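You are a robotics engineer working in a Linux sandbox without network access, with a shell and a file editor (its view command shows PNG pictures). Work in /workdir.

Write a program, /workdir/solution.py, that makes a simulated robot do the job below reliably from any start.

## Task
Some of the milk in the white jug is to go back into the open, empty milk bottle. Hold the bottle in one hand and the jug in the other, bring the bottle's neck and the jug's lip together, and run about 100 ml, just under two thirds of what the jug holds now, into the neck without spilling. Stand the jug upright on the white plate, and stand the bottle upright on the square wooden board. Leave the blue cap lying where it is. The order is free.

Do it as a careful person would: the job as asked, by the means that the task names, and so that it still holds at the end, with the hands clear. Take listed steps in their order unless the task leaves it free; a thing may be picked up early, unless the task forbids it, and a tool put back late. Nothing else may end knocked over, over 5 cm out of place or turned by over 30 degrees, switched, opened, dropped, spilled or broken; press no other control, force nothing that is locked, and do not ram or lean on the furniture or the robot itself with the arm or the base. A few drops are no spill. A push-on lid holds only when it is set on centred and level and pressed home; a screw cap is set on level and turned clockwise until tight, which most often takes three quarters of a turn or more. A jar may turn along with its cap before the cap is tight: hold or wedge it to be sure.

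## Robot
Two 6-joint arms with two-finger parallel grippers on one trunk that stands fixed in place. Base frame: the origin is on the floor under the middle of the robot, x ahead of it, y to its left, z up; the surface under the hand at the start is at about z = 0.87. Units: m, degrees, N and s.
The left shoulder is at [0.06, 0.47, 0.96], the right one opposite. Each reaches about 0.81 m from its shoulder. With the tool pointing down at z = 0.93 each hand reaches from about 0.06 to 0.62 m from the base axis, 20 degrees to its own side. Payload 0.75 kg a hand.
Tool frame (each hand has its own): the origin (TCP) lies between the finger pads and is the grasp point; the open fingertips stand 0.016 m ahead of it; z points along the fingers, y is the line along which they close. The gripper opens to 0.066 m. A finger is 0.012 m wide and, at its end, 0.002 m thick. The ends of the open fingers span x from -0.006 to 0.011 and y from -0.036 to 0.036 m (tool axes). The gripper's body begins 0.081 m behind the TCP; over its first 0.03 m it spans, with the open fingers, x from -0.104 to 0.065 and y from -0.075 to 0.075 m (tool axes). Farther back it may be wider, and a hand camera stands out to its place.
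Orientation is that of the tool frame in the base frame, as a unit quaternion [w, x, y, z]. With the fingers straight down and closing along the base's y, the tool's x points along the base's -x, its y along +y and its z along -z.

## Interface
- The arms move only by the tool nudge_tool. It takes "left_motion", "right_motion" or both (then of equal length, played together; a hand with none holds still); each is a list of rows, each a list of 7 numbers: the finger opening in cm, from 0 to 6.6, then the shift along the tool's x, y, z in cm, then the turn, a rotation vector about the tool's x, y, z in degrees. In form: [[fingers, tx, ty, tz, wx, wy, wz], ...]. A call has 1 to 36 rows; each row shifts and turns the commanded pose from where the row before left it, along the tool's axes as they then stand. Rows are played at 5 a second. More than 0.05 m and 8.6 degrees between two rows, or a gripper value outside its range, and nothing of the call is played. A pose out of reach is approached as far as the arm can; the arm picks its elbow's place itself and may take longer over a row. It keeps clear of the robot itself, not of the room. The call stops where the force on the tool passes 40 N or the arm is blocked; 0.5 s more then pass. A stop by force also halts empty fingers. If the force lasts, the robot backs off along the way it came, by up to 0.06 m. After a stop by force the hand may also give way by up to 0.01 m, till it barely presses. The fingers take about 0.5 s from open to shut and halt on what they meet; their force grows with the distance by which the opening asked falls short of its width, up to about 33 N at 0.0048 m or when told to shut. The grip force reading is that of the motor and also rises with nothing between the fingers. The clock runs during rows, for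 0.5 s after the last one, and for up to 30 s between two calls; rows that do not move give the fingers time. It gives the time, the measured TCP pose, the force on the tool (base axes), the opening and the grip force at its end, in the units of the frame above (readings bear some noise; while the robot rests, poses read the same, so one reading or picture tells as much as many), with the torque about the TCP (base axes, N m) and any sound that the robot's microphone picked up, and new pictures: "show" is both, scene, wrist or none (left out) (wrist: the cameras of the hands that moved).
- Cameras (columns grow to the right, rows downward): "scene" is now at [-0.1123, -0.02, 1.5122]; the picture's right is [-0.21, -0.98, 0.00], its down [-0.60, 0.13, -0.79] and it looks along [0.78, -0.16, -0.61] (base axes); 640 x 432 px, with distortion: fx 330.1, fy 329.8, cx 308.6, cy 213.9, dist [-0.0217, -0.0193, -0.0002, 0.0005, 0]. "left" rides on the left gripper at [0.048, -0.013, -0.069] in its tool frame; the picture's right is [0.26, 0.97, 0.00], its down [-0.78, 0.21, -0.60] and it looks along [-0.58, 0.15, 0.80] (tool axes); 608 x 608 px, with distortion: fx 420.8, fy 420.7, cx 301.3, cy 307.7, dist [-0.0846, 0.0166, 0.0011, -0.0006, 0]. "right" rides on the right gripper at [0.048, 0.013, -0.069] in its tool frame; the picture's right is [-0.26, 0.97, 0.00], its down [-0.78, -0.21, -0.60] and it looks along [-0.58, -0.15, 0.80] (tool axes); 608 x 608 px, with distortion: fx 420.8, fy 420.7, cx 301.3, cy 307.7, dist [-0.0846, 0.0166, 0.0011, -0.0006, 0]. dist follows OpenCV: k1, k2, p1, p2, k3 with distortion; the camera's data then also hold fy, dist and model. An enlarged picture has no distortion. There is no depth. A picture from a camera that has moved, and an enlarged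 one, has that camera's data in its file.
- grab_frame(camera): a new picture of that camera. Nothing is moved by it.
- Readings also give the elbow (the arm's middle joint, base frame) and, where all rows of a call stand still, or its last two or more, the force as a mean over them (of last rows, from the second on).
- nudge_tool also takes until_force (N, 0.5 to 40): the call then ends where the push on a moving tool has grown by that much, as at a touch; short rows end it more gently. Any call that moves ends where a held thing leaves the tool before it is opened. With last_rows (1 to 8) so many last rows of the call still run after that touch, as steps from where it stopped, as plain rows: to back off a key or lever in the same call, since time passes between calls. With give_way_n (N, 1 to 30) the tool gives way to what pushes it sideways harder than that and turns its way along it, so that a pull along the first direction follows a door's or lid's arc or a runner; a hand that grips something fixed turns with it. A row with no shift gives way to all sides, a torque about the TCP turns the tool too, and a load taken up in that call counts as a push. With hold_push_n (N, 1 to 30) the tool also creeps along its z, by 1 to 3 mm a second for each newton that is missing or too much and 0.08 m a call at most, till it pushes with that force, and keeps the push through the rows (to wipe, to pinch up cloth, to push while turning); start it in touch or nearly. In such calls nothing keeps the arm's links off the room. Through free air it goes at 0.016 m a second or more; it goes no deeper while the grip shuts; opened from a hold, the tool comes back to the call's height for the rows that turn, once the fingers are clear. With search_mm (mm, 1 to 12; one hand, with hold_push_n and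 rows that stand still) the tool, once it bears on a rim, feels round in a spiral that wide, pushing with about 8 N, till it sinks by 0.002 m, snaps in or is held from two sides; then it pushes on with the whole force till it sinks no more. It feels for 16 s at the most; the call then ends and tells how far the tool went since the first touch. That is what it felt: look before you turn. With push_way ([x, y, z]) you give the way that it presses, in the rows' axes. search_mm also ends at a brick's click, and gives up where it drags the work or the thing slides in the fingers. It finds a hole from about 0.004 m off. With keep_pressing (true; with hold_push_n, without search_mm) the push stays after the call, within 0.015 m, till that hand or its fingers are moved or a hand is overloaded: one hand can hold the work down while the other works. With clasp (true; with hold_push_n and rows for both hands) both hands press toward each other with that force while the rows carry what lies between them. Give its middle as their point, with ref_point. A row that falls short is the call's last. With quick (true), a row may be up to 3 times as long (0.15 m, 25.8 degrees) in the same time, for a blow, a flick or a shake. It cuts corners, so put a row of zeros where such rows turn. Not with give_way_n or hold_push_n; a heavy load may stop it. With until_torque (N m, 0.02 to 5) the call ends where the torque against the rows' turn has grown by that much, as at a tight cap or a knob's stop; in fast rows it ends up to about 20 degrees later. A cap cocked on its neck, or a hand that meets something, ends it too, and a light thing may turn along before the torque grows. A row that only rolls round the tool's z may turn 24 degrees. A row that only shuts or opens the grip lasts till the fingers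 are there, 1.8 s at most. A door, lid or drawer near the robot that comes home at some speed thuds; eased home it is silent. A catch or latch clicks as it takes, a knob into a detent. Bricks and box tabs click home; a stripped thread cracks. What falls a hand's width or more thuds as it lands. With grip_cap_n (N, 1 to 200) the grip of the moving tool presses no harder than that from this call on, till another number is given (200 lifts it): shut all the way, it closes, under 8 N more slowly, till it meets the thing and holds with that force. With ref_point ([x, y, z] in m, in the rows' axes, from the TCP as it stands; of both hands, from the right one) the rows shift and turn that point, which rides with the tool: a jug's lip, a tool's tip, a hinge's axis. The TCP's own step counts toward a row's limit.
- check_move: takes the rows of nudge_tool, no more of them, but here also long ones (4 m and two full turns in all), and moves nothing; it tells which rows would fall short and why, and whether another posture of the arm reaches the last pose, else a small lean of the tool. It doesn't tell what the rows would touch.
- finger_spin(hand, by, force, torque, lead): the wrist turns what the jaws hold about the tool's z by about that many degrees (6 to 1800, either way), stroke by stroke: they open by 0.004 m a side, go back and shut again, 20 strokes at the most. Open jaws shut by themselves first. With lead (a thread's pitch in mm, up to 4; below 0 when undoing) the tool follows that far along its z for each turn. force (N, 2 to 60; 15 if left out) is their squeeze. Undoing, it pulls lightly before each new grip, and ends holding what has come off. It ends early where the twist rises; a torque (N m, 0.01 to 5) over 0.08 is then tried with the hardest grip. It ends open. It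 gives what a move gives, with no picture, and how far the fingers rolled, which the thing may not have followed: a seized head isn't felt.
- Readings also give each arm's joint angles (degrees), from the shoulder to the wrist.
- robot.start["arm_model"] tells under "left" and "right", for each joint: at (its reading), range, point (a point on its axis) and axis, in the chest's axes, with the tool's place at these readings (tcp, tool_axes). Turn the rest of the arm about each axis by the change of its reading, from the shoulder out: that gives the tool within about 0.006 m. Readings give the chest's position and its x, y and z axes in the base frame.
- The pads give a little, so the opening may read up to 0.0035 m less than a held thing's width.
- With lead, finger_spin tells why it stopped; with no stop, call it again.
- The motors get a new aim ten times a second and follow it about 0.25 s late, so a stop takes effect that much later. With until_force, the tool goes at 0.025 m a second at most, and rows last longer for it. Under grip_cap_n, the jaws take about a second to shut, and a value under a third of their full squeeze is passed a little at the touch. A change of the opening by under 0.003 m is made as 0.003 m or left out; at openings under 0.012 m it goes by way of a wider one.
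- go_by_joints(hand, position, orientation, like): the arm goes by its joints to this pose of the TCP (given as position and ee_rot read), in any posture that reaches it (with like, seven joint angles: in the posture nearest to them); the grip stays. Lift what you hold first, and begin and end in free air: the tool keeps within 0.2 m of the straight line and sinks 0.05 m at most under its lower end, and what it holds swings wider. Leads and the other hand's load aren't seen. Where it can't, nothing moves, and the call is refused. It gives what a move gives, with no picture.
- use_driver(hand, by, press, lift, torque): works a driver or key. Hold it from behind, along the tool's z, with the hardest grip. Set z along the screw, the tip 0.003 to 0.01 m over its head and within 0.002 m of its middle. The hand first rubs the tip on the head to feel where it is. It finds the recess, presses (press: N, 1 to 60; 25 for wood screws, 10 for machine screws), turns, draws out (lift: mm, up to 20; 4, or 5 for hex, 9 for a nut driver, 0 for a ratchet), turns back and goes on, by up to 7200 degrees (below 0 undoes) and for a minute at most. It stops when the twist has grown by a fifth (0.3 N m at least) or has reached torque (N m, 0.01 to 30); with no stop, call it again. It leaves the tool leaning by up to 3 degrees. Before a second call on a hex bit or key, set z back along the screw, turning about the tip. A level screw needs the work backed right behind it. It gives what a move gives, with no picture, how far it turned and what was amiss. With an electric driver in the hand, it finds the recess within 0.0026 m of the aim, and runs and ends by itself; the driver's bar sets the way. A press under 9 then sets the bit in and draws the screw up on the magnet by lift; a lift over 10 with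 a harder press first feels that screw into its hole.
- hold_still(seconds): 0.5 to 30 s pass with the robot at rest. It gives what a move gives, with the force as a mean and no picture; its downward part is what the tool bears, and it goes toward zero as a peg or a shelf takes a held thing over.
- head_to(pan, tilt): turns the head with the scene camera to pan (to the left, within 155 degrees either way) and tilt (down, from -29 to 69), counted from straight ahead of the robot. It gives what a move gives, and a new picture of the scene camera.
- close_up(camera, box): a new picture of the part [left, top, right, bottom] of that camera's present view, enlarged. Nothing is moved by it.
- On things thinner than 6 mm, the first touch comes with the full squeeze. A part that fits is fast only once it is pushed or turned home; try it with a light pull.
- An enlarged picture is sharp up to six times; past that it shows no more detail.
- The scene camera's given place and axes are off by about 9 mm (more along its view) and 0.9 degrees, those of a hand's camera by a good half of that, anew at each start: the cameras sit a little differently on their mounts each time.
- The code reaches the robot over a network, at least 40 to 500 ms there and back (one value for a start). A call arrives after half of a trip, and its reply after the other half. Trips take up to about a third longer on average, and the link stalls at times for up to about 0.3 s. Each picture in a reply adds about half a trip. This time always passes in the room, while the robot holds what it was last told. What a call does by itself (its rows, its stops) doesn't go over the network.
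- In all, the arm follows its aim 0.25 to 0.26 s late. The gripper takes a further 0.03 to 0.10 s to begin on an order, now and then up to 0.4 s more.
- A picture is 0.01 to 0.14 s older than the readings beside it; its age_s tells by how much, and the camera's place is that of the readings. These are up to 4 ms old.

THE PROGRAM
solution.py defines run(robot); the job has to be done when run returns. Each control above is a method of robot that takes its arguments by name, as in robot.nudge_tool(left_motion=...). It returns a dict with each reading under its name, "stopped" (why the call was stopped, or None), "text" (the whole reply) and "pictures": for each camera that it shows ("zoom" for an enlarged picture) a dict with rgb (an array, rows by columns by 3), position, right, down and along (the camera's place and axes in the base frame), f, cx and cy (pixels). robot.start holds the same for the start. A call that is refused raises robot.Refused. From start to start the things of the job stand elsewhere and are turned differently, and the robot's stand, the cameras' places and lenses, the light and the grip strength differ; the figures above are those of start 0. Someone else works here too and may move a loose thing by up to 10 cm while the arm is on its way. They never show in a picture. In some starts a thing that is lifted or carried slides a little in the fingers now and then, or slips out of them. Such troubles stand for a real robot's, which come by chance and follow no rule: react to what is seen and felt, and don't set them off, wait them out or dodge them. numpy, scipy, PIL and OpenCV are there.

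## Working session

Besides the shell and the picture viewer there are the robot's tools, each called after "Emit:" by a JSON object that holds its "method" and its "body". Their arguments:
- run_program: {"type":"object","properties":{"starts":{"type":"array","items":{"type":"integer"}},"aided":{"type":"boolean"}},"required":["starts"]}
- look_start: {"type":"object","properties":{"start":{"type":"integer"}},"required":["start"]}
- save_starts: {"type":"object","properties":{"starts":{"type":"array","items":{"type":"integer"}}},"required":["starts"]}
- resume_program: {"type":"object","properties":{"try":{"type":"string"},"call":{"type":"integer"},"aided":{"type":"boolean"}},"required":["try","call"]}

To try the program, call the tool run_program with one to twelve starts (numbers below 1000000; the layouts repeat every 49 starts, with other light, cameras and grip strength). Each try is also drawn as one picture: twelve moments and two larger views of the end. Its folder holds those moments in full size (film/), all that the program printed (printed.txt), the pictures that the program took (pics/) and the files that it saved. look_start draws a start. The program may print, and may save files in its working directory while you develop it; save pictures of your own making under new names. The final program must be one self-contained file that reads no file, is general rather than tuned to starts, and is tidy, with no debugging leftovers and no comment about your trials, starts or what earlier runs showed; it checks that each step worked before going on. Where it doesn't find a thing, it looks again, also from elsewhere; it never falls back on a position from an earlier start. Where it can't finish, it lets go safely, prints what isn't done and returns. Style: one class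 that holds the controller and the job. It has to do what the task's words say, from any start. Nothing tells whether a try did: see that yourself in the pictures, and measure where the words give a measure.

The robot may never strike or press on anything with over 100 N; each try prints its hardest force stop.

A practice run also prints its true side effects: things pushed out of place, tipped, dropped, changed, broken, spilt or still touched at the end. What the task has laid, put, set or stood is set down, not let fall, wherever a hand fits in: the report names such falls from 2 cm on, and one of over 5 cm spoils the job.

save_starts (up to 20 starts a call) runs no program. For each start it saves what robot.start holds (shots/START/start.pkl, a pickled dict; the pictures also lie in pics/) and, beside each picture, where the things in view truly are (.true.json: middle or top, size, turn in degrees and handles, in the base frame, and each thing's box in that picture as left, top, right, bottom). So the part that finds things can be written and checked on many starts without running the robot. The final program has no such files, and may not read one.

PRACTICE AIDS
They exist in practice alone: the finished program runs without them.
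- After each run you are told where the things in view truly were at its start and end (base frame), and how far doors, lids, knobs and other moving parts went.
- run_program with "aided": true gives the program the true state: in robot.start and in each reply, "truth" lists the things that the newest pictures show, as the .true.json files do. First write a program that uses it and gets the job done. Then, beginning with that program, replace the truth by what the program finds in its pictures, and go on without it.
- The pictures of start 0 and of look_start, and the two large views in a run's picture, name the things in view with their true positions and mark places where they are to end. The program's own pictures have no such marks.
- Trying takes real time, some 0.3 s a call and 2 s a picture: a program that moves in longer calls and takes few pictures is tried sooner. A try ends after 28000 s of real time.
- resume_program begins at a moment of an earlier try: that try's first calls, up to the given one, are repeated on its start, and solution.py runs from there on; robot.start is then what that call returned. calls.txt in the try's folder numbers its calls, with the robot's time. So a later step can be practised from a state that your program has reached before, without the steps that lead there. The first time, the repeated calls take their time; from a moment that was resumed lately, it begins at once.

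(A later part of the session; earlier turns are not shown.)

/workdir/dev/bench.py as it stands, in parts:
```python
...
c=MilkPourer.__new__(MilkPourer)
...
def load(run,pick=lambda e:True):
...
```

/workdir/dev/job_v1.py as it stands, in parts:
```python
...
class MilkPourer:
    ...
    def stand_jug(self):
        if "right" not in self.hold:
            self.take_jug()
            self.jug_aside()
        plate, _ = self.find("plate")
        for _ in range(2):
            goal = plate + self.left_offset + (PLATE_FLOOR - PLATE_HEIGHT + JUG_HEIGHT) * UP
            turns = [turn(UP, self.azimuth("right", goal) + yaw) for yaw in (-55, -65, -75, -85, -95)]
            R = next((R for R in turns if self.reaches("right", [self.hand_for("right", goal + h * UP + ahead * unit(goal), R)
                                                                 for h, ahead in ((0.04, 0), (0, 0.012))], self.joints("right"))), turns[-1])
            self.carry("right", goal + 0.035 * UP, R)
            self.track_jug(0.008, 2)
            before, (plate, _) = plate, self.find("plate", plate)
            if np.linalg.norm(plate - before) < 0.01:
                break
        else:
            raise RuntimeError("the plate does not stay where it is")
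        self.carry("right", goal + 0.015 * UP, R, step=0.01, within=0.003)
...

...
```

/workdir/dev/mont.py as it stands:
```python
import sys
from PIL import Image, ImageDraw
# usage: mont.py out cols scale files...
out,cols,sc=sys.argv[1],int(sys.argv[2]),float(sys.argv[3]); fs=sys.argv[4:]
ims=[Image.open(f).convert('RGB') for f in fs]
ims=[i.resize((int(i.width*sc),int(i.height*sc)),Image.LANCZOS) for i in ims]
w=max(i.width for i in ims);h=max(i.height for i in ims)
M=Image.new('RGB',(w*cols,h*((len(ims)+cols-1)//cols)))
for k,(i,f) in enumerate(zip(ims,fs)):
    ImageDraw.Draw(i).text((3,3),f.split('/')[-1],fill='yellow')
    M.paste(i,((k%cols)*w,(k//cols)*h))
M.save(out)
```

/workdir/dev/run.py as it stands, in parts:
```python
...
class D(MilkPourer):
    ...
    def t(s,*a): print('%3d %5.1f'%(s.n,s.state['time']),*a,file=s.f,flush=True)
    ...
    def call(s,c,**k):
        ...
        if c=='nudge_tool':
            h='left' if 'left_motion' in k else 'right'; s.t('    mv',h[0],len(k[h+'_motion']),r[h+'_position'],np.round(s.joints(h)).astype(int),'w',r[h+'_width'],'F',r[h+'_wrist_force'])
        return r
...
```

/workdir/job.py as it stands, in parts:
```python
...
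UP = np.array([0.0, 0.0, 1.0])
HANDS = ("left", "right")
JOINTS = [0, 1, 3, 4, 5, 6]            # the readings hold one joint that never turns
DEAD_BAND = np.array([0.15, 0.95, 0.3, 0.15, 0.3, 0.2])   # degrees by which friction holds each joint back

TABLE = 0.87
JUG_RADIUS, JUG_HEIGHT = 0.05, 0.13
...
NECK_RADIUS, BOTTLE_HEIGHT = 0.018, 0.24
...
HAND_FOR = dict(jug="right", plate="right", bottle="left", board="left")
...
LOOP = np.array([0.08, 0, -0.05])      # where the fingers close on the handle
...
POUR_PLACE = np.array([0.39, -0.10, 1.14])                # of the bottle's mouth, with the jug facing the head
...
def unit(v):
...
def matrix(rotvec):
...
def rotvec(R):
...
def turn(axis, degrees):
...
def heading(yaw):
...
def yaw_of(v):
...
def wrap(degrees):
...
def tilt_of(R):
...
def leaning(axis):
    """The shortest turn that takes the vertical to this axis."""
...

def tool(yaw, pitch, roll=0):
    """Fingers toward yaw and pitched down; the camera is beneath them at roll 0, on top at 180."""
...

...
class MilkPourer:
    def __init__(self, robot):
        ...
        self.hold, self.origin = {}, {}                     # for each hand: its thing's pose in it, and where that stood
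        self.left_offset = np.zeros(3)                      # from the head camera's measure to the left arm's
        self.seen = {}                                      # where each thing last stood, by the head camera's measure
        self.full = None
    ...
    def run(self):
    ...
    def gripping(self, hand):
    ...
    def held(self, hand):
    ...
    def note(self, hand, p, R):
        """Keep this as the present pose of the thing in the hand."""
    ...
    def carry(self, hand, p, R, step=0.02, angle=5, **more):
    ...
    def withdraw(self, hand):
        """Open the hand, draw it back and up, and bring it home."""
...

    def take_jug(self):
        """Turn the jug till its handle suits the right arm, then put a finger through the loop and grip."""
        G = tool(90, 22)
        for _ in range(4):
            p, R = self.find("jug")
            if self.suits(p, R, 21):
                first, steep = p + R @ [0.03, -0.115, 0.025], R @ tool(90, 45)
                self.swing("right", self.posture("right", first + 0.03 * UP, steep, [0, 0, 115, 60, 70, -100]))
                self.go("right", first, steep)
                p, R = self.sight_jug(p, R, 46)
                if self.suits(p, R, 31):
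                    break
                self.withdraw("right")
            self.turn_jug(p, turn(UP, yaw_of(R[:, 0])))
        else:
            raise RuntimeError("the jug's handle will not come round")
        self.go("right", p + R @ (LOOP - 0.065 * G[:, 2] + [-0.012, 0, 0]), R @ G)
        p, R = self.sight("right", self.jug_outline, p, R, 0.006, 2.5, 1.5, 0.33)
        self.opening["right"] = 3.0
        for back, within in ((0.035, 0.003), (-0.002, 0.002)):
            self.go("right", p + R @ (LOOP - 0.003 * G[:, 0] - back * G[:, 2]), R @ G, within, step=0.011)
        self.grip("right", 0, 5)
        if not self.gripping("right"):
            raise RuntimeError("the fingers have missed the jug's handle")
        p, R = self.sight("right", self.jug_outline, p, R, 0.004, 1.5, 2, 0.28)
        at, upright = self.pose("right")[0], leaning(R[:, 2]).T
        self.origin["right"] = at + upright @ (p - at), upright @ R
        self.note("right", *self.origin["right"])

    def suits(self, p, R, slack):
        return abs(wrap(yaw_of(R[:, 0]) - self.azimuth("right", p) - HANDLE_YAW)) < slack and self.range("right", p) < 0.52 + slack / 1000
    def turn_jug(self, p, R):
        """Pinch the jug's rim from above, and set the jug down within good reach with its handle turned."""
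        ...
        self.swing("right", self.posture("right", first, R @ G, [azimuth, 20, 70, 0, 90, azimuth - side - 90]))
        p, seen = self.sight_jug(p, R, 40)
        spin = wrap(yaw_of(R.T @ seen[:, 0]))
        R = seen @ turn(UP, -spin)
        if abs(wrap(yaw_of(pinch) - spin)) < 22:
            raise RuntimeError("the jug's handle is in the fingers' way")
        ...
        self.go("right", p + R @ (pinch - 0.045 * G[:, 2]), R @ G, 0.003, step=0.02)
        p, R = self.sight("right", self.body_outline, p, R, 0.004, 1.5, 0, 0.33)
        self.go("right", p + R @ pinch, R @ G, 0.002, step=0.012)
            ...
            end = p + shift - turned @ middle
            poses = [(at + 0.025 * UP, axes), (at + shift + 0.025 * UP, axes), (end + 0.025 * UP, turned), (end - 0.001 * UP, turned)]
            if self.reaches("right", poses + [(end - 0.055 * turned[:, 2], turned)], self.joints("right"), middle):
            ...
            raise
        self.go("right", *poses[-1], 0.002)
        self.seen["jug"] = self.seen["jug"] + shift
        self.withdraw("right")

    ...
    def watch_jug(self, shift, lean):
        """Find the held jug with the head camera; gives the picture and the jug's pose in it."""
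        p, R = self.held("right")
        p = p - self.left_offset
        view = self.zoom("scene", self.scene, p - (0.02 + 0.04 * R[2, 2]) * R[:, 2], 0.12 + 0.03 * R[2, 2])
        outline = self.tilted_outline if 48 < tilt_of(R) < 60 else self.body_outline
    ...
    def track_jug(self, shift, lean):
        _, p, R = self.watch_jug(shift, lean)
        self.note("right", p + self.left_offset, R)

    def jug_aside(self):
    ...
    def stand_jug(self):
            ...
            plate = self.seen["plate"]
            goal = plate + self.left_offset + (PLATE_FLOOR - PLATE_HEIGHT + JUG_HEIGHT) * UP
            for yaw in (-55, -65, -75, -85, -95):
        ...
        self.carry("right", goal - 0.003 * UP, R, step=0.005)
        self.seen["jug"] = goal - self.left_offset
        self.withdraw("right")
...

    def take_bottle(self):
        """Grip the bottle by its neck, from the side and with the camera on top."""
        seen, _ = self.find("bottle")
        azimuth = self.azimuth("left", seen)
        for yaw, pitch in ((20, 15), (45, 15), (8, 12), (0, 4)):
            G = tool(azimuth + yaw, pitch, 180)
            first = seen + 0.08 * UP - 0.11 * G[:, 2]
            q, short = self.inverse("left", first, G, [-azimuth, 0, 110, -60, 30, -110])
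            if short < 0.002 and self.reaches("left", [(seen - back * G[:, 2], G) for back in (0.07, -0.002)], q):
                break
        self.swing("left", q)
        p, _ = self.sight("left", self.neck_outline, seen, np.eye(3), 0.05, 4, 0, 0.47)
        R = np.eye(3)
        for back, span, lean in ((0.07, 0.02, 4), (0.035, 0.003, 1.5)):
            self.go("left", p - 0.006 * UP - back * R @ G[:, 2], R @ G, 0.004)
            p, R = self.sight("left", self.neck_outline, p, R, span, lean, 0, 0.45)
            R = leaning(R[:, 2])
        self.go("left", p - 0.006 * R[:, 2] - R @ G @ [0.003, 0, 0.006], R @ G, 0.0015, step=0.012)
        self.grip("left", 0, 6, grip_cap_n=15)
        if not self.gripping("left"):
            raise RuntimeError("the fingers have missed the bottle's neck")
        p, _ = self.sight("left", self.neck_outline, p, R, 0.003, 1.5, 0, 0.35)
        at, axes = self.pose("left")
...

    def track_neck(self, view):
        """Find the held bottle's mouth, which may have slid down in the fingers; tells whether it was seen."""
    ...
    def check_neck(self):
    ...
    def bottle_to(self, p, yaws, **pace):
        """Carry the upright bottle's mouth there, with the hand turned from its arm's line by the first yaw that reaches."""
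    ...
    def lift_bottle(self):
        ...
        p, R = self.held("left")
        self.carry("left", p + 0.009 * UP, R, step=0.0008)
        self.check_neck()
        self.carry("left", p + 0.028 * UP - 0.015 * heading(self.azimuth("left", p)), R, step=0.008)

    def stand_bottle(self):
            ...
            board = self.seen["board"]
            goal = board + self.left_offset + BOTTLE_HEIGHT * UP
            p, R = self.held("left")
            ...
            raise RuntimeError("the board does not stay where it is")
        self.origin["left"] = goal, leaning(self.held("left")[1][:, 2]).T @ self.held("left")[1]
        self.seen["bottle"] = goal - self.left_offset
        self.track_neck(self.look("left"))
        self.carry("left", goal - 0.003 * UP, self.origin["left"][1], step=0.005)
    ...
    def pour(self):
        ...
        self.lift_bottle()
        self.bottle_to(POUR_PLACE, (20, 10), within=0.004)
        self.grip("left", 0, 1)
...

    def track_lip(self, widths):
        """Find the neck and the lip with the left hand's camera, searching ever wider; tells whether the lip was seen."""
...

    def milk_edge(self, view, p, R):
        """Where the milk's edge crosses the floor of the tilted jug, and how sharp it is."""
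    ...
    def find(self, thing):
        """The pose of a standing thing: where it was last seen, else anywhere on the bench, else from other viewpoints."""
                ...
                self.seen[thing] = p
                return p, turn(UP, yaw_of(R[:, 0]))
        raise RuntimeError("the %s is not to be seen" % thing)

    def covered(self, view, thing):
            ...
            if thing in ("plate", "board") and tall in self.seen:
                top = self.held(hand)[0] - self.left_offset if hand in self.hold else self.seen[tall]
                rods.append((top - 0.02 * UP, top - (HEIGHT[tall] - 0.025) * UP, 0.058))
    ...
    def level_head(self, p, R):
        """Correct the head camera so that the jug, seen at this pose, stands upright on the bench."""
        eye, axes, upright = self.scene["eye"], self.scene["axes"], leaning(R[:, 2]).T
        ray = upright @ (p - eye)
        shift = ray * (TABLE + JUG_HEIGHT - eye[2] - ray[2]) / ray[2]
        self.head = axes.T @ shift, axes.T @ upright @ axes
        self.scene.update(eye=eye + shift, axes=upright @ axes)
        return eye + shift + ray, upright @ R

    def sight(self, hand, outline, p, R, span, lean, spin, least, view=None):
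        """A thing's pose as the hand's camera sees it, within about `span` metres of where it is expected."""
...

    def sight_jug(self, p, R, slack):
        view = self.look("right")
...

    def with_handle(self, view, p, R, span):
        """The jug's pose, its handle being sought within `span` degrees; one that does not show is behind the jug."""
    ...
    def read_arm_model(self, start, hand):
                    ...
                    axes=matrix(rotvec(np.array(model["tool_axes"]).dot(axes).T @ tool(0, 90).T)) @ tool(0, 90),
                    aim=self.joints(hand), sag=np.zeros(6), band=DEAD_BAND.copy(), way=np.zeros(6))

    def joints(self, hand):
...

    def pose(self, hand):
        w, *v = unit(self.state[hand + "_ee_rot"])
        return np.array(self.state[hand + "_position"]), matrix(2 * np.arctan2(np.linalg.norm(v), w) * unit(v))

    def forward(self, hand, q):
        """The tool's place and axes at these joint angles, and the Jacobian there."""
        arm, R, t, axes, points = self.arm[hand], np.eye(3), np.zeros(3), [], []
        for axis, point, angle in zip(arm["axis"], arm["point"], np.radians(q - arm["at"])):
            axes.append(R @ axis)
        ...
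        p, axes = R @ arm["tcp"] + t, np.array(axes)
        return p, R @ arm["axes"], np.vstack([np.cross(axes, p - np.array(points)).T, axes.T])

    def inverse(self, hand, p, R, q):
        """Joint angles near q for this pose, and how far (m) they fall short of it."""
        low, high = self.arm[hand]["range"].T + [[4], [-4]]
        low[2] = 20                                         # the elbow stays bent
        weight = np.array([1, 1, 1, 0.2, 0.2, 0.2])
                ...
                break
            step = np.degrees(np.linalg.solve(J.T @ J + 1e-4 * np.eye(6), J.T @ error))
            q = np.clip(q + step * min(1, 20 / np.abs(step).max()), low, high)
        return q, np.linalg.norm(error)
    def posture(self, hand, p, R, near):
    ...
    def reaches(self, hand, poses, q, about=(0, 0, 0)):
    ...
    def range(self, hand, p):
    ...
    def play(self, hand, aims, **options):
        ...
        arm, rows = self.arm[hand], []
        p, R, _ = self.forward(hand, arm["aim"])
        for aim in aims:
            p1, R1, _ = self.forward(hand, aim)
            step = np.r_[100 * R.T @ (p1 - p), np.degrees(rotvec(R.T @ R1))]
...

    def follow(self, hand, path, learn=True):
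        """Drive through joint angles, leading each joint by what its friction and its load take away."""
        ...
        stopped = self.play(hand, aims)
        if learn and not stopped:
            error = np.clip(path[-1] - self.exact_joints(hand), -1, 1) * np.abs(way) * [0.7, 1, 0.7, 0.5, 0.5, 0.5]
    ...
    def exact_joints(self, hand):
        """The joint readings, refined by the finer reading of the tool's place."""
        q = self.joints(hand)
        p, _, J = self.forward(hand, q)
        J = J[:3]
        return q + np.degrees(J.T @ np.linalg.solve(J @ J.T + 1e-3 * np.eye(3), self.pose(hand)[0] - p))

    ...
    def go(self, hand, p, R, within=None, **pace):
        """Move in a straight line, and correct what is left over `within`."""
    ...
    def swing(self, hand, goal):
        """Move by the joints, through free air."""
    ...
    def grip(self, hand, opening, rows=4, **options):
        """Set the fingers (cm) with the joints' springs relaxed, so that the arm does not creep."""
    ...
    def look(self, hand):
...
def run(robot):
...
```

```bash
cd /workdir; cp job.py dev/job_v2.py; python - <<'E'
s=open('job.py').read()
def rep(a,b,cnt=1):
    global s
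    assert s.count(a)>=1,a
    s=s.replace(a,b,cnt)
def between(a,b,new):
    global s
    i=s.index(a); j=s.index(b,i); s=s[:i]+new+s[j:]
rep("""        self.left_offset = np.zeros(3)                      # from the head camera's measure to the left arm's
""","")
rep("# where each thing last stood, by the head camera's measure","# where each thing last stood")
rep("""holds each joint back
""","""holds each joint back
ARM_DOUBT = np.array([1.2, 0.8, 0.8, 4, 1.2, 3.5, 0.009, 0.009, 0.004])   # of each joint's reading (degrees) and the arm's place (m)
""")
between("    def take_jug(self):","    def suits(",'''    def take_jug(self):
        """Turn the jug till its handle suits the right arm, then put a finger through the loop and grip."""
        G = tool(90, 22)
        for _ in range(4):
            p, R = self.find("jug")
            if self.suits(p, R, 21):
                first, steep = p + R @ [0.03, -0.115, 0.025], R @ tool(90, 45)
                self.swing("right", self.posture("right", first + 0.03 * UP, steep, [0, 0, 115, 60, 70, -100]))
                self.go("right", first, steep)
                p, R = self.sight_jug(R, 46)
                if self.suits(p, R, 31):
                    break
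                self.withdraw("right")
            self.turn_jug(p, R)
        else:
            raise RuntimeError("the jug's handle will not come round")
        self.go("right", p + R @ (LOOP - 0.065 * G[:, 2] + [-0.012, 0, 0]), R @ G)
        p, R = self.learn("jug", *self.sight("right", self.jug_outline, p, R, 0.006, 2, 1.5, 0.33))
        self.opening["right"] = 3.0
        for back, within in ((0.035, 0.003), (-0.002, 0.002)):
            self.go("right", p + R @ (LOOP - 0.003 * G[:, 0] - back * G[:, 2]), R @ G, within, step=0.011)
        self.grip("right", 0, 5)
        if not self.gripping("right"):
            raise RuntimeError("the fingers have missed the jug's handle")
        p, R = self.sight("right", self.jug_outline, p, R, 0.004, 0.7, 2, 0.28)
        self.origin["right"] = p, upright(R)
        self.note("right", *self.origin["right"])

''')
between("""        p, seen = self.sight_jug(p, R, 40)""","""        if abs(wrap(yaw_of(pinch) - spin))""",'''        p, seen = self.sight_jug(R, 40)
        spin = wrap(yaw_of(R.T @ seen[:, 0]))
''')
rep("""p, R = self.sight("right", self.body_outline, p, R, 0.004, 1.5, 0, 0.33)""","""p, _ = self.learn("jug", *self.sight("right", self.body_outline, p, R, 0.004, 1.5, 0, 0.33))""")
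rep("(end - 0.001 * UP, turned)]","(end - 0.002 * UP, turned)]")
rep("""        self.go("right", *poses[-1], 0.002)
        self.seen["jug"] = self.seen["jug"] + shift
""","""        self.seen["jug"] = p + shift
""")
rep("""        p = p - self.left_offset
""","")
rep("""        _, p, R = self.watch_jug(shift, lean)
        self.note("right", p + self.left_offset, R)
""","""        self.note("right", *self.watch_jug(shift, lean)[1:])
""")
rep("plate + self.left_offset + (","plate + (")
rep("""self.seen["jug"] = goal - self.left_offset""","""self.seen["jug"] = goal""")
between("    def take_bottle(self):","    def track_neck(",'''    def take_bottle(self):
        """Grip the bottle by its neck, from the side and with the camera on top."""
        p, _ = self.find("bottle")
        azimuth = self.azimuth("left", p)
        for yaw, pitch in ((20, 15), (45, 15), (8, 12), (0, 4)):
            G = tool(azimuth + yaw, pitch, 180)
            q, short = self.inverse("left", p + 0.08 * UP - 0.11 * G[:, 2], G, [-azimuth, 0, 110, -60, 30, -110])
            if short < 0.002 and self.reaches("left", [(p - back * G[:, 2], G) for back in (0.07, -0.015)], q):
                break
        self.swing("left", q)
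        p, R = self.learn("bottle", *self.sight("left", self.neck_outline, self.confirm("bottle"), np.eye(3), 0.05, 4, 0, 0.47))
        for back, span, lean in ((0.07, 0.02, 3), (0.035, 0.003, 1.5)):
            self.go("left", p - 0.006 * UP - back * G[:, 2], G, 0.005)
            p, R = self.learn("bottle", *self.sight("left", self.neck_outline, p, R, span, lean, 0, 0.45))
        self.go("left", p - 0.006 * UP - G @ [0.003, 0, 0.006], G, 0.002, step=0.012)
        self.grip("left", 0, 6, grip_cap_n=15)
        if not self.gripping("left"):
            raise RuntimeError("the fingers have missed the bottle's neck")
        self.origin["left"] = self.sight("left", self.neck_outline, p, R, 0.003, 1, 0, 0.35)[0], R
        self.note("left", *self.origin["left"])

''')
rep('''        self.carry("left", p + 0.009 * UP, R, step=0.0008)
        self.check_neck()
        self.carry("left", p + 0.028 * UP - 0.015 * heading(self.azimuth("left", p)), R, step=0.008)
''','''        way = UP - 0.4 * heading(self.azimuth("left", p))
        self.carry("left", p + 0.009 * way, R, step=0.0009)
        self.check_neck()
        self.carry("left", p + 0.03 * way, R, step=0.008)
''')
rep("board + self.left_offset + BOTTLE_HEIGHT","board + BOTTLE_HEIGHT")
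rep('''        self.origin["left"] = goal, leaning(self.held("left")[1][:, 2]).T @ self.held("left")[1]
        self.seen["bottle"] = goal - self.left_offset
''','''        self.seen["bottle"], self.origin["left"] = goal, (goal, upright(self.held("left")[1]))
''')
rep("self.bottle_to(POUR_PLACE, (20, 10), within=0.004)","self.bottle_to(POUR_PLACE, (20, 10), within=0.006)")
rep("""self.note("right", p + self.left_offset, R)""","""self.note("right", p, R)""")
rep("""self.held(hand)[0] - self.left_offset if""","""self.held(hand)[0] if""")
rep("return p, turn(UP, yaw_of(R[:, 0]))\n","return p, upright(R)\n")
rep('''def tool(yaw''','''def upright(R):
    return turn(UP, yaw_of(R[:, 0]))


def tool(yaw''')
rep('''        eye, axes, upright = self.scene["eye"], self.scene["axes"], leaning(R[:, 2]).T
        ray = upright @ (p - eye)''','''        eye, axes, level = self.scene["eye"], self.scene["axes"], leaning(R[:, 2]).T
        ray = level @ (p - eye)''')
rep("axes.T @ upright @ axes","axes.T @ level @ axes"); rep("axes=upright @ axes","axes=level @ axes"); rep("eye + shift + ray, upright @ R","eye + shift + ray, level @ R")
between("    def sight_jug(","    def with_handle(",'''    def sight_jug(self, R, slack):
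        p, view = self.confirm("jug"), self.look("right")
        p, R = self.sight("right", self.body_outline, p, R, 0.05, 4, 0, 0.38, view)
        return self.learn("jug", *self.with_handle(view, p, R, slack))

    def confirm(self, thing):
        """Where a thing stands now that the hand has come near, unless the arm hides it."""
        before = self.seen[thing]
        try:
            self.find(thing)
        except RuntimeError as trouble:
            print("Going by the hand's camera alone, as", trouble)
        if np.linalg.norm(self.seen[thing] - before) > 0.015:
            raise RuntimeError("the %s has been moved" % thing)
        return self.seen[thing]

    def learn(self, thing, p, R):
        """Correct an arm's model, so that its camera sees this thing upright and where the head sees it; gives its pose then."""
        hand = HAND_FOR[thing]
        arm, (at, axes) = self.arm[hand], self.pose(hand)
        J = np.radians(self.forward(hand, self.joints(hand))[2])
        H = np.block([[J[:3] + np.cross(J[3:].T, p - at).T, np.eye(3)], [J[3:5], np.zeros((2, 3))]])
        miss = np.r_[self.seen[thing] - p, np.cross(R[:, 2], UP)[:2]]
        weight = np.linalg.inv(H @ arm["doubt"] @ H.T + np.diag([0.003, 0.003, 0.003, 0.014, 0.014]) ** 2)
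        if miss @ weight @ miss < 30:
            gain = arm["doubt"] @ H.T @ weight
            arm["error"] += gain @ miss
            arm["doubt"] -= gain @ H @ arm["doubt"]
        now, turned = self.pose(hand)
        return now + turned @ axes.T @ (p - at), upright(turned @ axes.T @ R)

''')
rep("band=DEAD_BAND.copy(), way=np.zeros(6))","band=DEAD_BAND.copy(), way=np.zeros(6),\n                    error=np.zeros(9), doubt=np.diag(ARM_DOUBT ** 2))")
between("    def pose(self","        arm, R, t, axes, points",'''    def pose(self, hand):
        return self.forward(hand, self.exact_joints(hand))[:2]

    def forward(self, hand, q, as_read=False):
        """The tool's place and axes at these joint angles, and the Jacobian there."""
''')
rep("""        for axis, point, angle in zip(arm["axis"], arm["point"], np.radians(q - arm["at"])):""","""        error = np.zeros(9) if as_read else arm["error"]
        for axis, point, angle in zip(arm["axis"], arm["point"], np.radians(q + error[:6] - arm["at"])):""")
rep("""return p, R @ arm["axes"], np.vstack""","""return p + error[6:], R @ arm["axes"], np.vstack""")
rep("low[2] = 20 ","low[2] = 13 ")
rep("""            step = np.degrees(np.linalg.solve(J.T @ J + 1e-4 * np.eye(6), J.T @ error))
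""","""            for _ in range(2):
                step = np.degrees(np.linalg.solve(J.T @ J + 1e-4 * np.eye(6), J.T @ error))
                J = J * np.where(step > 0, q < high, q > low)
""")
rep("""p, R, _ = self.forward(hand, arm["aim"])""","""p, R, _ = self.forward(hand, arm["aim"], as_read=True)""")
rep("""p1, R1, _ = self.forward(hand, aim)""","""p1, R1, _ = self.forward(hand, aim, as_read=True)""")
rep("""        p, _, J = self.forward(hand, q)
        J = J[:3]
        return q + np.degrees(J.T @ np.linalg.solve(J @ J.T + 1e-3 * np.eye(3), self.pose(hand)[0] - p))""","""        p, _, J = self.forward(hand, q, as_read=True)
        J = J[:3]
        return q + np.degrees(J.T @ np.linalg.solve(J @ J.T + 1e-3 * np.eye(3), self.state[hand + "_position"] - p))""")
rep("def follow(self, hand, path, learn=True):","def follow(self, hand, path):"); rep("if learn and not stopped:","if not stopped:")
assert 'left_offset' not in s
open('job.py','w').write(s)
r=open('dev/run.py').read()
r=r.replace("    def milk_edge(","""    def learn(s,t,p,R):
        m=s.seen[t]-p; o=super().learn(t,p,R); e=s.arm[HAND_FOR[t]]['error']; s.t('  learn',t,'miss',np.round(1000*m),'%.1f'%tilt_of(R),'-> ',np.round(1000*(s.seen[t]-o[0])),np.round(e[:6],1),np.round(1000*e[6:])); return o
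    def milk_edge(""",1)
r=r.replace("r[h+'_position'],np.round","np.round(s.pose(h)[0],4),np.round")
open('dev/run.py','w').write(r)
E
cat > dev/t6.py <<'E'
from bench import *
import pickle
log=pickle.load(open('/workdir/runs/026_start47/log.pkl','rb')); c.state=log[0]; c.arm={h:c.read_arm_model(log[0],h) for h in HANDS}
E=[]
for r in log:
    if 'left_position' not in r: continue
    c.state=r
    for h in HANDS:
        w,*v=unit(r[h+'_ee_rot']); R=matrix(2*np.arctan2(np.linalg.norm(v),w)*unit(v)); p,Q=c.pose(h)
        E.append((1000*np.linalg.norm(p-r[h+'_position']),np.degrees(np.linalg.norm(rotvec(Q.T@R)))))
print(np.mean(E,0),np.max(E,0))
E
cd dev; python t6.py
```

```text
[0.0031 0.0837] [0.0113 0.1871]
```

Emit:
{"method": "run_program", "body": {"starts": [47,9,12,28,44], "aided": true}}

```text
start 47: the program ran to its end; ended at 176 s after 120 calls; force stops 0; side effects: none; picture: runs/027_start47/film.png
truly, at the start (base frame, m): milk bottle middle [0.505, 0.181, 0.991], turned -152.0 degrees; plastic water jug middle [0.429, 0.004, 0.935], turned 119.0 degrees; side plate middle [0.62, -0.023, 0.88], turned 90.0 degrees; veneered panel middle [0.406, 0.382, 0.879], turned -121.0 degrees; dish cloth middle [0.382, -0.518, 0.871], its own corners [[0.476, -0.617, 0.871], [0.482, -0.429, 0.871], [0.294, -0.422, 0.871], [0.288, -0.61, 0.871]], 100% lying open; sandwich press switch middle [0.529, 0.44, 0.898], turned to -7.0 degrees (shut -7.0, open 7.0); packet of digestives middle [0.569, -0.53, 0.903], turned -100.0 degrees; sandwich press plate middle [0.643, 0.55, 0.963], turned to -0.0 degrees (shut 0.0, open 100.0); sandwich press middle [0.666, 0.55, 0.904], turned -90.0 degrees
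truly, at the end (base frame, m): milk bottle middle [0.412, 0.382, 1.009], turned -132.0 degrees; plastic water jug middle [0.638, -0.062, 0.941], turned -53.0 degrees; side plate middle [0.62, -0.023, 0.88], turned 90.0 degrees; veneered panel middle [0.406, 0.382, 0.879], turned -121.0 degrees; dish cloth middle [0.382, -0.518, 0.871], its own corners [[0.476, -0.617, 0.871], [0.482, -0.429, 0.871], [0.294, -0.422, 0.871], [0.288, -0.61, 0.871]], 100% lying open; packet of digestives middle [0.569, -0.53, 0.903], turned -100.0 degrees; sandwich press plate middle [0.643, 0.55, 0.963], turned to -0.0 degrees (shut 0.0, open 100.0); sandwich press middle [0.666, 0.55, 0.904], turned -90.0 degrees
truly, parts that move: sandwich press switch turns from -7 (shut) to 7 (open) degrees: -7 at the start, -7 to -7 on the way, -7 at the end; sandwich press plate turns from 0 (shut) to 100 (open) degrees: -0 at the start, -0 to -0 on the way, -0 at the end; kitchen scale tare button slides from 0 (shut) to 2 (open) mm: -0 at the start, -0 to -0 on the way, -0 at the end; radio volume knob turns from 0 (shut) to 270 (open) degrees: 0 at the start, 0 to 0 on the way, 0 at the end; radio tuning knob turns from 0 (shut) to 270 (open) degrees: 0 at the start, 0 to 0 on the way, 0 at the end
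full 172
Poured 100 of 272 ml.
The bottle stands 4 mm from the middle of the board.
The jug stands 26 mm from the middle of the plate.
The job is done.

start 9: the program ran to its end; ended at 167 s after 167 calls; force stops 0; side effects: water jug tipped; spilled 157 ml or g; water jug was dropped, not set down; something was spilt; picture: runs/027_start9/film.png
truly, at the start (base frame, m): milk bottle middle [0.517, -0.153, 0.991], turned -164.0 degrees; plastic water jug middle [0.398, -0.332, 0.935], turned 116.0 degrees; side plate middle [0.731, -0.298, 0.88], turned -3.0 degrees; veneered panel middle [0.43, 0.116, 0.879], turned 91.0 degrees; dish cloth middle [0.432, -0.568, 0.871], its own corners [[0.526, -0.667, 0.871], [0.532, -0.479, 0.871], [0.344, -0.472, 0.871], [0.338, -0.66, 0.871]], 100% lying open; sandwich press switch middle [0.579, 0.39, 0.898], turned to -7.0 degrees (shut -7.0, open 7.0); packet of digestives middle [0.619, -0.58, 0.903], turned -100.0 degrees; sandwich press plate middle [0.693, 0.5, 0.963], turned to -0.0 degrees (shut 0.0, open 100.0)
truly, at the end (base frame, m): milk bottle middle [0.424, 0.112, 1.009], turned -131.0 degrees; plastic water jug middle [0.439, -0.361, 0.909], turned -139.0 degrees; side plate middle [0.732, -0.298, 0.88], turned -3.0 degrees; veneered panel middle [0.43, 0.116, 0.879], turned 91.0 degrees; dish cloth middle [0.432, -0.568, 0.871], its own corners [[0.526, -0.667, 0.871], [0.532, -0.479, 0.871], [0.344, -0.472, 0.871], [0.338, -0.66, 0.871]], 100% lying open; sandwich press switch middle [0.579, 0.39, 0.898], turned to -7.0 degrees (shut -7.0, open 7.0); packet of digestives middle [0.619, -0.58, 0.903], turned -100.0 degrees; sandwich press plate middle [0.693, 0.5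, 0.963], turned to -0.0 degrees (shut 0.0, open 100.0)
truly, parts that move: sandwich press switch turns from -7 (shut) to 7 (open) degrees: -7 at the start, -7 to -7 on the way, -7 at the end; sandwich press plate turns from 0 (shut) to 100 (open) degrees: -0 at the start, -0 to -0 on the way, -0 at the end; radio volume knob turns from 0 (shut) to 270 (open) degrees: 0 at the start, 0 to 0 on the way, 0 at the end; radio tuning knob turns from 0 (shut) to 270 (open) degrees: 0 at the start, 0 to 0 on the way, 0 at the end; kitchen scale tare button slides from 0 (shut) to 2 (open) mm: -0 at the start, -0 to -0 on the way, -0 at the end
full 176
Poured 103 of 276 ml.
The bottle stands 9 mm from the middle of the board.
Trouble: the right hand cannot reach [ 0.3  -0.24  1.18]
Trouble: the right hand cannot reach [ 0.3  -0.24  1.18]
Trouble: the right hand cannot reach [ 0.3  -0.24  1.18]
Not done: stand the jug on the plate

start 12: the program ran to its end; ended at 222 s after 161 calls; force stops 0; side effects: none; picture: runs/027_start12/film.png
truly, at the start (base frame, m): milk bottle middle [0.528, -0.117, 0.991], turned -105.0 degrees; plastic water jug middle [0.378, -0.4, 0.935], turned -3.0 degrees; side plate middle [0.584, -0.32, 0.88], turned -179.0 degrees; veneered panel middle [0.398, 0.079, 0.879], turned -16.0 degrees; dish cloth middle [0.382, -0.568, 0.871], its own corners [[0.476, -0.667, 0.871], [0.482, -0.479, 0.871], [0.294, -0.472, 0.871], [0.288, -0.66, 0.871]], 100% lying open; sandwich press switch middle [0.529, 0.39, 0.898], turned to -7.0 degrees (shut -7.0, open 7.0); packet of digestives middle [0.569, -0.58, 0.903], turned -100.0 degrees; sandwich press plate middle [0.643, 0.5, 0.963], turned to -0.0 degrees (shut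 0.0, open 100.0); sandwich press middle [0.666, 0.5, 0.904], turned -90.0 degrees
truly, at the end (base frame, m): milk bottle middle [0.403, 0.081, 1.009], turned -95.0 degrees; plastic water jug middle [0.599, -0.333, 0.941], turned -44.0 degrees; side plate middle [0.584, -0.32, 0.88], turned -179.0 degrees; veneered panel middle [0.398, 0.079, 0.879], turned -16.0 degrees; dish cloth middle [0.382, -0.568, 0.871], its own corners [[0.476, -0.667, 0.871], [0.482, -0.479, 0.871], [0.294, -0.472, 0.871], [0.288, -0.66, 0.871]], 100% lying open; sandwich press switch middle [0.529, 0.39, 0.898], turned to -7.0 degrees (shut -7.0, open 7.0); packet of digestives middle [0.569, -0.58, 0.903], turned -100.0 degrees; sandwich press plate middle [0.643, 0.5, 0.963], turned to -0.0 degrees (shut 0.0, open 100.0); sandwich press middle [0.666, 0.5, 0.904], turned -90.0 degrees
truly, parts that move: sandwich press switch turns from -7 (shut) to 7 (open) degrees: -7 at the start, -7 to -7 on the way, -7 at the end; sandwich press plate turns from 0 (shut) to 100 (open) degrees: -0 at the start, -0 to -0 on the way, -0 at the end; radio volume knob turns from 0 (shut) to 270 (open) degrees: 0 at the start, 0 to 0 on the way, 0 at the end; radio tuning knob turns from 0 (shut) to 270 (open) degrees: 0 at the start, 0 to 0 on the way, 0 at the end
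Trouble: the left hand cannot reach [ 0.49 -0.07  1.11]
full 171
Poured 100 of 271 ml.
The bottle stands 5 mm from the middle of the board.
The jug stands 2 mm from the middle of the plate.
The job is done.

start 28: the program ran to its end; ended at 29 s after 43 calls; force stops 0; side effects: none; picture: runs/027_start28/film.png
truly, at the start (base frame, m): milk bottle middle [0.442, -0.033, 0.991], turned -20.0 degrees; plastic water jug middle [0.412, -0.204, 0.935], turned 135.0 degrees; side plate middle [0.658, -0.056, 0.88], turned -91.0 degrees; veneered panel middle [0.402, 0.272, 0.879], turned 131.0 degrees; dish cloth middle [0.382, -0.468, 0.871], its own corners [[0.476, -0.567, 0.871], [0.482, -0.379, 0.871], [0.294, -0.372, 0.871], [0.288, -0.56, 0.871]], 100% lying open; sandwich press switch middle [0.529, 0.49, 0.898], turned to -7.0 degrees (shut -7.0, open 7.0); packet of digestives middle [0.569, -0.48, 0.903], turned -100.0 degrees; sandwich press plate middle [0.643, 0.6, 0.963], turned to -0.0 degrees (shut 0.0, open 100.0)
truly, at the end (base frame, m): milk bottle middle [0.442, -0.033, 0.991], turned -20.0 degrees; plastic water jug middle [0.412, -0.204, 0.935], turned 135.0 degrees; side plate middle [0.658, -0.056, 0.88], turned -91.0 degrees; veneered panel middle [0.402, 0.272, 0.879], turned 131.0 degrees; dish cloth middle [0.382, -0.468, 0.871], its own corners [[0.476, -0.567, 0.871], [0.482, -0.379, 0.871], [0.294, -0.372, 0.871], [0.288, -0.56, 0.871]], 100% lying open; sandwich press switch middle [0.529, 0.49, 0.898], turned to -7.0 degrees (shut -7.0, open 7.0); packet of digestives middle [0.569, -0.48, 0.903], turned -100.0 degrees; sandwich press plate middle [0.643, 0.6, 0.963], turned to -0.0 degrees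 (shut 0.0, open 100.0)
truly, parts that move: sandwich press switch turns from -7 (shut) to 7 (open) degrees: -7 at the start, -7 to -7 on the way, -7 at the end; sandwich press plate turns from 0 (shut) to 100 (open) degrees: -0 at the start, -0 to -0 on the way, -0 at the end
Trouble: the right hand cannot reach [ 0.3  -0.24  1.18]
Trouble: the right hand cannot reach [ 0.3  -0.24  1.18]
Trouble: the right hand cannot reach [ 0.3  -0.24  1.18]
Not done: pour the milk; stand the bottle on the board; stand the jug on the plate

start 44: the program ran to its end; ended at 149 s after 118 calls; force stops 0; side effects: none; picture: runs/027_start44/film.png
truly, at the start (base frame, m): milk bottle middle [0.501, -0.004, 0.991], turned 89.0 degrees; plastic water jug middle [0.434, -0.289, 0.935], turned 43.0 degrees; side plate middle [0.704, -0.113, 0.88], turned 92.0 degrees; veneered panel middle [0.547, 0.222, 0.879], turned 178.0 degrees; dish cloth middle [0.432, -0.518, 0.871], its own corners [[0.526, -0.617, 0.871], [0.532, -0.429, 0.871], [0.344, -0.422, 0.871], [0.338, -0.61, 0.871]], 100% lying open; sandwich press switch middle [0.579, 0.44, 0.898], turned to -7.0 degrees (shut -7.0, open 7.0); packet of digestives middle [0.619, -0.53, 0.903], turned -100.0 degrees; sandwich press plate middle [0.693, 0.55, 0.963], turned to -0.0 degrees (shut 0.0, open 100.0)
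truly, at the end (base frame, m): milk bottle middle [0.547, 0.223, 1.009], turned 108.0 degrees; plastic water jug middle [0.71, -0.128, 0.941], turned -45.0 degrees; side plate middle [0.704, -0.113, 0.88], turned 92.0 degrees; veneered panel middle [0.547, 0.222, 0.879], turned 177.0 degrees; dish cloth middle [0.432, -0.518, 0.871], its own corners [[0.526, -0.617, 0.871], [0.532, -0.429, 0.871], [0.344, -0.422, 0.871], [0.338, -0.61, 0.871]], 100% lying open; sandwich press switch middle [0.579, 0.44, 0.898], turned to -7.0 degrees (shut -7.0, open 7.0); packet of digestives middle [0.619, -0.53, 0.903], turned -100.0 degrees; sandwich press plate middle [0.693, 0.55, 0.963], turned to -0.0 degrees (shut 0.0, open 100.0)
truly, parts that move: sandwich press switch turns from -7 (shut) to 7 (open) degrees: -7 at the start, -7 to -7 on the way, -7 at the end; sandwich press plate turns from 0 (shut) to 100 (open) degrees: -0 at the start, -0 to -0 on the way, -0 at the end; radio volume knob turns from 0 (shut) to 270 (open) degrees: 0 at the start, 0 to 0 on the way, 0 at the end; radio tuning knob turns from 0 (shut) to 270 (open) degrees: 0 at the start, 0 to 0 on the way, 0 at the end; kitchen scale tare button slides from 0 (shut) to 2 (open) mm: -0 at the start, -0 to -0 on the way, -0 at the end
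full 173
Poured 97 of 273 ml.
The bottle stands 2 mm from the middle of the board.
The jug stands 5 mm from the middle of the plate.
The job is done.
```

```bash
cd /workdir; cat > dev/sum.py <<'E'
"compact digest of debug traces: sum.py RUNPREFIX"
import sys,glob,re,collections
for d in sorted(glob.glob('/workdir/runs/%s*'%sys.argv[1])):
    L=open(d+'/trace.txt').read().split('\n'); best=collections.OrderedDict()
    for l in L:
        m=re.match(r'\s*(\d+)\s+\S+\s+fit\d+ (\S+) (\S+) (\S+) \[.*?\] d \[(.*?)\]',l)
        if m:
            k=(int(m[1]),m[2],m[3]); sc=float(m[4]); dd=sum(float(x)**2 for x in m[5].split())**.5
            if k not in best or sc>best[k][0]: best[k]=(sc,dd)
    low=collections.defaultdict(list)
    for (n,who,name),(sc,dd) in best.items(): low[who[:9]+':'+name].append(sc)
    print(d.split('/')[-1],' '.join('%s %.2f'%(k,min(v)) for k,v in low.items() if not k.startswith('with')))
    print('   learn',' '.join(re.sub(r'\s+','',x) for x in re.findall(r'learn \S+ miss (\[.*?\] \S+)','\n'.join(L))).replace('.]',']').replace('.',','))
    print('   watch d',[round(dd) for (n,who,name),(sc,dd) in best.items() if who=='watch_jug'],'lip d',[round(dd) for (n,who,name),(sc,dd) in best.items() if who=='track_lip'][:4],'Fmax',max(sum(float(x)**2 for x in m.split(','))**.5 for m in re.findall(r' F \[(.*?)\]','\n'.join(L)))//1)
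E
python dev/sum.py 027
```

```text
027_start12 find:body 0.62 find:neck 0.63 find:plate 0.82 find:board 0.43 seek:body 0.55 sight:body 0.54 sight:jug 0.47 seek:neck 0.58 sight:neck 0.62 watch_jug:body 0.65 track_nec:neck 0.51 watch_jug:tilted 0.62 track_lip:body 0.42
   learn [5,1,-6]0,9 [0,-5,-2]0,8 [2,-2,-0]0,2 [1,1,-1]0,1 [1,-2,-1]0,2 [1,-2,-1]0,3 [0,1,1]0,1 [3,1,2]0,5 [13,-2,-4]0,7 [0,-1,2]0,5 [3,-1,-1]0,5 [2,-1,-0]0,4
   watch d [8, 1, 1, 0, 12, 0, 2, 1, 0] lip d [5, 12] Fmax 28.0
027_start28 find:body 0.58 find:neck 0.56 find:plate 0.08
   learn 
Traceback (most recent call last):
  File "/workdir/dev/sum.py", line 14, in <module>
    print('   watch d',[round(dd) for (n,who,name),(sc,dd) in best.items() if who=='watch_jug'],'lip d',[round(dd) for (n,who,name),(sc,dd) in best.items() if who=='track_lip'][:4],'Fmax',max(sum(float(x)**2 for x in m.split(','))**.5 for m in re.findall(r' F \[(.*?)\]','\n'.join(L)))//1)
                                                                                                                                                                                            ~~~^^^^^^^^^^^^^^^^^^^^^^^^^^^^^^^^^^^^^^^^^^^^^^^^^^^^^^^^^^^^^^^^^^^^^^^^^^^^^^^^^^^^^^^^^^^^^^
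ValueError: max() iterable argument is empty
```

```bash
cd /workdir/runs; f(){ sed 's/ F \[.*//' | cut -c1-135; }; sed -n '/stand_jug/,$p' 027_start9/trace.txt | f | head -12; echo; sed -n '/withdraw right/,$p' 027_start47/trace.txt | grep -B8 -A4 "withdraw right" | tail -13 | f; echo; grep -B4 -m1 EXC 027_start12/trace.txt | f; echo; grep -A8 -m1 "find plate" 027_start28/trace.txt | f
```

```text
101 122.1 stand_jug
102 122.1   fit48 watch_jug body 0.67 [ 0.4171 -0.3237  1.0633] d [-2.6  4.4  1.4] tilt 2.2 yaw -19 T [0.442, -0.338, 0.999] -24.0 2
103 126.6     mv r 15 [ 0.7719 -0.3546  0.9863] [  0  52  51  81  39 -93] w 0.0072
104 126.6   fit49 watch_jug body 0.63 [ 0.7251 -0.2968  1.0321] d [ 1.4 -4.4 -0.9] tilt 0.9 yaw -50 T [0.741, -0.318, 0.967] -56.0 1
104 126.6 find plate
106 126.6   fit50 find plate 0.85 [ 0.7243 -0.2917  0.8883] d [ 6.2 -3.3 -0.2] tilt 0.3 yaw 161 T [0.731, -0.298, 0.88] -3.0 0
106 126.6   colour plate [0.7447]
107 128.2     mv r 2 [ 0.7736 -0.3488  0.9706] [  1  54  51  85  38 -97] w 0.0072
108 129.0     mv r 1 [ 0.7716 -0.35    0.9671] [  1  54  52  86  38 -98] w 0.0072
109 129.8     mv r 1 [ 0.7701 -0.3495  0.9732] [  1  53  53  86  38 -98] w 0.0072
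110 129.8   fit51 watch_jug body 0.63 [ 0.7229 -0.2916  1.0187] d [0.3 0.2 0.3] tilt 0.2 yaw -50 T [0.739, -0.313, 0.954] -56.0 0
111 131.5     mv r 4 [ 0.7721 -0.3503  0.9603] [   1   54   53   90   38 -102] w 0.0072

105 156.9 find plate
107 156.9   fit54 find plate 0.85 [ 0.623  -0.0105  0.8895] d [-0.2 -3.   0.1] tilt 0.3 yaw 179 T [0.62, -0.023, 0.88] 90.0 0
107 156.9   colour plate [0.7182]
108 159.4     mv r 2 [ 0.6865 -0.0584  0.9702] [ 29  54  44  50  30 -60] w 0.0105
109 160.3     mv r 1 [ 0.6849 -0.0588  0.9646] [ 29  54  46  50  30 -60] w 0.0105
110 161.3     mv r 1 [ 0.6854 -0.0578  0.9733] [ 29  53  45  51  30 -61] w 0.0105
111 161.3   fit55 watch_jug body 0.66 [ 0.6227 -0.0105  1.0205] d [-0.5 -0.4  0.4] tilt 0.2 yaw -36 T [0.634, -0.034, 0.955] -36.0 0
112 163.3     mv r 4 [ 0.6866 -0.0582  0.9672] [ 29  54  46  54  28 -65] w 0.0105
112 163.3 withdraw right
113 164.8     mv r 4 [ 0.687  -0.0582  0.9688] [ 29  54  46  54  28 -63] w 0.0323
114 166.6     mv r 5 [ 0.6568 -0.1015  1.0013] [ 26  39  67  68  27 -80] w 0.0323
115 168.7     mv r 7 [ 0.6499 -0.1092  1.1857] [ 25  40  29  30  52 -32] w 0.0323
116 173.8     mv r 22 [ 0.2976 -0.4515  1.1677] [  0 -22  92   0 108   0] w 0.066

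 79 107.3   fit41 find neck 0.64 [ 0.5373 -0.1217  1.1088] d [-3.  0.  0.] tilt 0.1 yaw 170 T [0.528, -0.117, 0.991] -105.0 0
 79 107.3   colour bottle [0.9356]
 80 107.3   fit42 seek neck 0.63 [ 0.5245 -0.1198  1.1128] d [-3.1  7.   5.9] tilt 0.7 yaw 0 T [0.528, -0.117, 0.991] -105.0 0
 80 107.3   learn bottle miss [13. -2. -4.] 0.7 ->  [ 1. -1. -0.] [-0.5  0.3 -0.1 -0.5 -0.  -0.3] [ 6. -5. -1.]
 80 107.3   EXC take_bottle the left hand cannot reach [ 0.49 -0.07  1.11]

  4   1.8 find plate
  6   1.8   fit3 find plate 0.12 [ 0.3519 -0.4611  0.8871] d [ 3.9 -5.1 -2.9] tilt 0.3 yaw 135 T [0.658, -0.056, 0.88] -91.0 0
  7   1.8   fit4 find plate 0.17 [ 0.6004 -0.4886  0.9037] d [16.4  3.4 13.7] tilt 0.1 yaw 145 T [0.658, -0.056, 0.88] -91.0 0
  8   1.8   fit5 find plate 0.10 [ 0.3602 -0.4952  0.8796] d [  8.2  -7.2 -10.4] tilt 0.4 yaw 134 T [0.658, -0.056, 0.88] -91.0 0
 10   6.3   fit6 find plate 0.18 [ 0.5997 -0.4886  0.905 ] d [15.7 -4.6 15. ] tilt 0.3 yaw 144 T [0.658, -0.056, 0.88] -91.0 0
 11   6.3   fit7 find plate 0.12 [ 0.3476 -0.4598  0.8912] d [-0.4  0.2  1.2] tilt 0.2 yaw 134 T [0.658, -0.056, 0.88] -91.0 0
 12   6.3   fit8 find plate 0.08 [ 0.3525 -0.4924  0.8871] d [ 0.5 -0.4 -2.9] tilt 0.2 yaw 132 T [0.658, -0.056, 0.88] -91.0 0
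 14   9.2   fit9 find plate 0.20 [ 0.5979 -0.4786  0.9099] d [ 5.9  1.4 19.9] tilt 0.6 yaw 147 T [0.658, -0.056, 0.88] -91.0 0
 15   9.2   fit10 find plate 0.18 [ 0.5897 -0.5037  0.9134] d [ 9.7  0.3 23.4] tilt 0.5 yaw 145 T [0.658, -0.056, 0.88] -91.0 0
```

```bash
cd /workdir/runs; f(){ sed 's/ F \[.*//' | cut -c1-135; }; sed -n '/^111 131.5/,$p' 027_start9/trace.txt | f | head -9;  sed -n '/take_bottle/,$p' 027_start12/trace.txt | grep -E "mv l|EXC|take_bottle|Trouble|slid" | f | head -22; ls 027_start9/film | tr '\n' ' '; python ../dev/mont.py ../dev/v.png 3 0.62 027_start28/pics/003* $(ls 027_start9/film/* | sed -n '10,11p')
```

```text
111 131.5     mv r 4 [ 0.7721 -0.3503  0.9603] [   1   54   53   90   38 -102] w 0.0072
111 131.5 withdraw right
112 132.9     mv r 4 [ 0.7731 -0.3504  0.9635] [   1   54   53   90   38 -102] w 0.0322
113 134.5     mv r 5 [ 0.7329 -0.3842  0.9791] [  -3   44   70   97   42 -112] w 0.0322
114 136.5     mv r 7 [ 0.7185 -0.3946  1.1746] [ -4  33  50  64  47 -68] w 0.0322
115 140.9     mv r 19 [ 0.2852 -0.4594  1.1643] [  0 -22  92   0 109   0] w 0.0659
115 140.9 find jug
117 140.9   fit52 find body 0.08 [ 0.702  -0.2708  0.9987] d [ 1.9 14.7 -5.8] tilt 0.3 yaw 161 T [0.439, -0.361, 0.909] -139.0 89
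118 140.9   fit53 find body 0.08 [ 0.4081 -0.3297  1.0022] d [-3.9  2.3  2.2] tilt 0.6 yaw 148 T [0.439, -0.361, 0.909] -139.0 89
 73  97.0 take_bottle
 76 106.2     mv l 36 [0.5007 0.0002 1.1877] [  48   18   76  -58    6 -113] w 0.066
 77 107.3     mv l 2 [ 0.47   -0.0396  1.1825] [  52   20   75  -64    1 -117] w 0.066
 80 107.3   EXC take_bottle the left hand cannot reach [ 0.49 -0.07  1.11]
 80 107.3   EXC pour the left hand cannot reach [ 0.49 -0.07  1.11]
 83 120.5     mv l 36 [0.3355 0.4674 1.1571] [  3 -18  90  -3 102  -7] w 0.066
 84 121.6     mv l 2 [0.3066 0.4684 1.1617] [  0 -20  91   0 108  -1] w 0.066
 84 121.6 take_bottle
 87 130.1     mv l 36 [0.5129 0.0518 1.1927] [  49   14   69  -32   35 -122] w 0.066
 88 132.0     mv l 6 [ 0.4601 -0.0513  1.198 ] [  57   20   65  -38   23 -141] w 0.066
 92 134.4     mv l 3 [ 0.4881 -0.0735  1.1177] [  56   28   69  -69   13 -109] w 0.066
 94 135.8     mv l 2 [ 0.5109 -0.0959  1.1069] [  55   35   58  -52   14 -127] w 0.066
 96 137.4     mv l 3 [ 0.5311 -0.1168  1.0999] [  55   44   45  -39   18 -139] w 0.066
 97 139.3     mv l 6 [ 0.5307 -0.1175  1.1008] [  55   44   44  -38   18 -140] w 0.0359
101 143.7     mv l 11 [ 0.5304 -0.1165  1.1009] [  55   44   44  -37   19 -142] w 0.0356
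103 145.7     mv l 5 [ 0.5246 -0.1091  1.1253] [  55   41   45  -34   20 -145] w 0.0356
104 147.8     mv l 7 [ 0.3839 -0.0968  1.1353] [ 69  22  76 -78  28 -95] w 0.0354
105 148.7     mv l 1 [ 0.3822 -0.0973  1.1346] [ 70  22  76 -78  28 -95] w 0.0354
132 186.2     mv l 1 [ 0.3817 -0.0974  1.142 ] [ 70  22  74 -76  29 -98] w 0.0354
133 188.8     mv l 9 [0.4002 0.0805 1.1522] [ 62  -4 108 -91  32 -80] w 0.0354
137 192.0     mv l 7 [0.4033 0.0769 1.1228] [ 61  -2 110 -96  32 -74] w 0.0354
138 193.4     mv l 4 [0.4028 0.0762 1.1205] [ 61  -2 110 -96  32 -75] w 0.0656
00_0s.png 01_3s.png 02_21s.png 03_44s.png 04_67s.png 05_91s.png 06_108s.png 07_122s.png 08_144s.png 09_153s.png 10_159s.png 11_167s.png Traceback (most recent call last):
  File "/workdir/runs/../dev/mont.py", line 5, in <module>
    ims=[Image.open(f).convert('RGB') for f in fs]
         ~~~~~~~~~~^^^
    raise UnidentifiedImageError(msg)
PIL.UnidentifiedImageError: cannot identify image file '027_start28/pics/003_scene.json'
```

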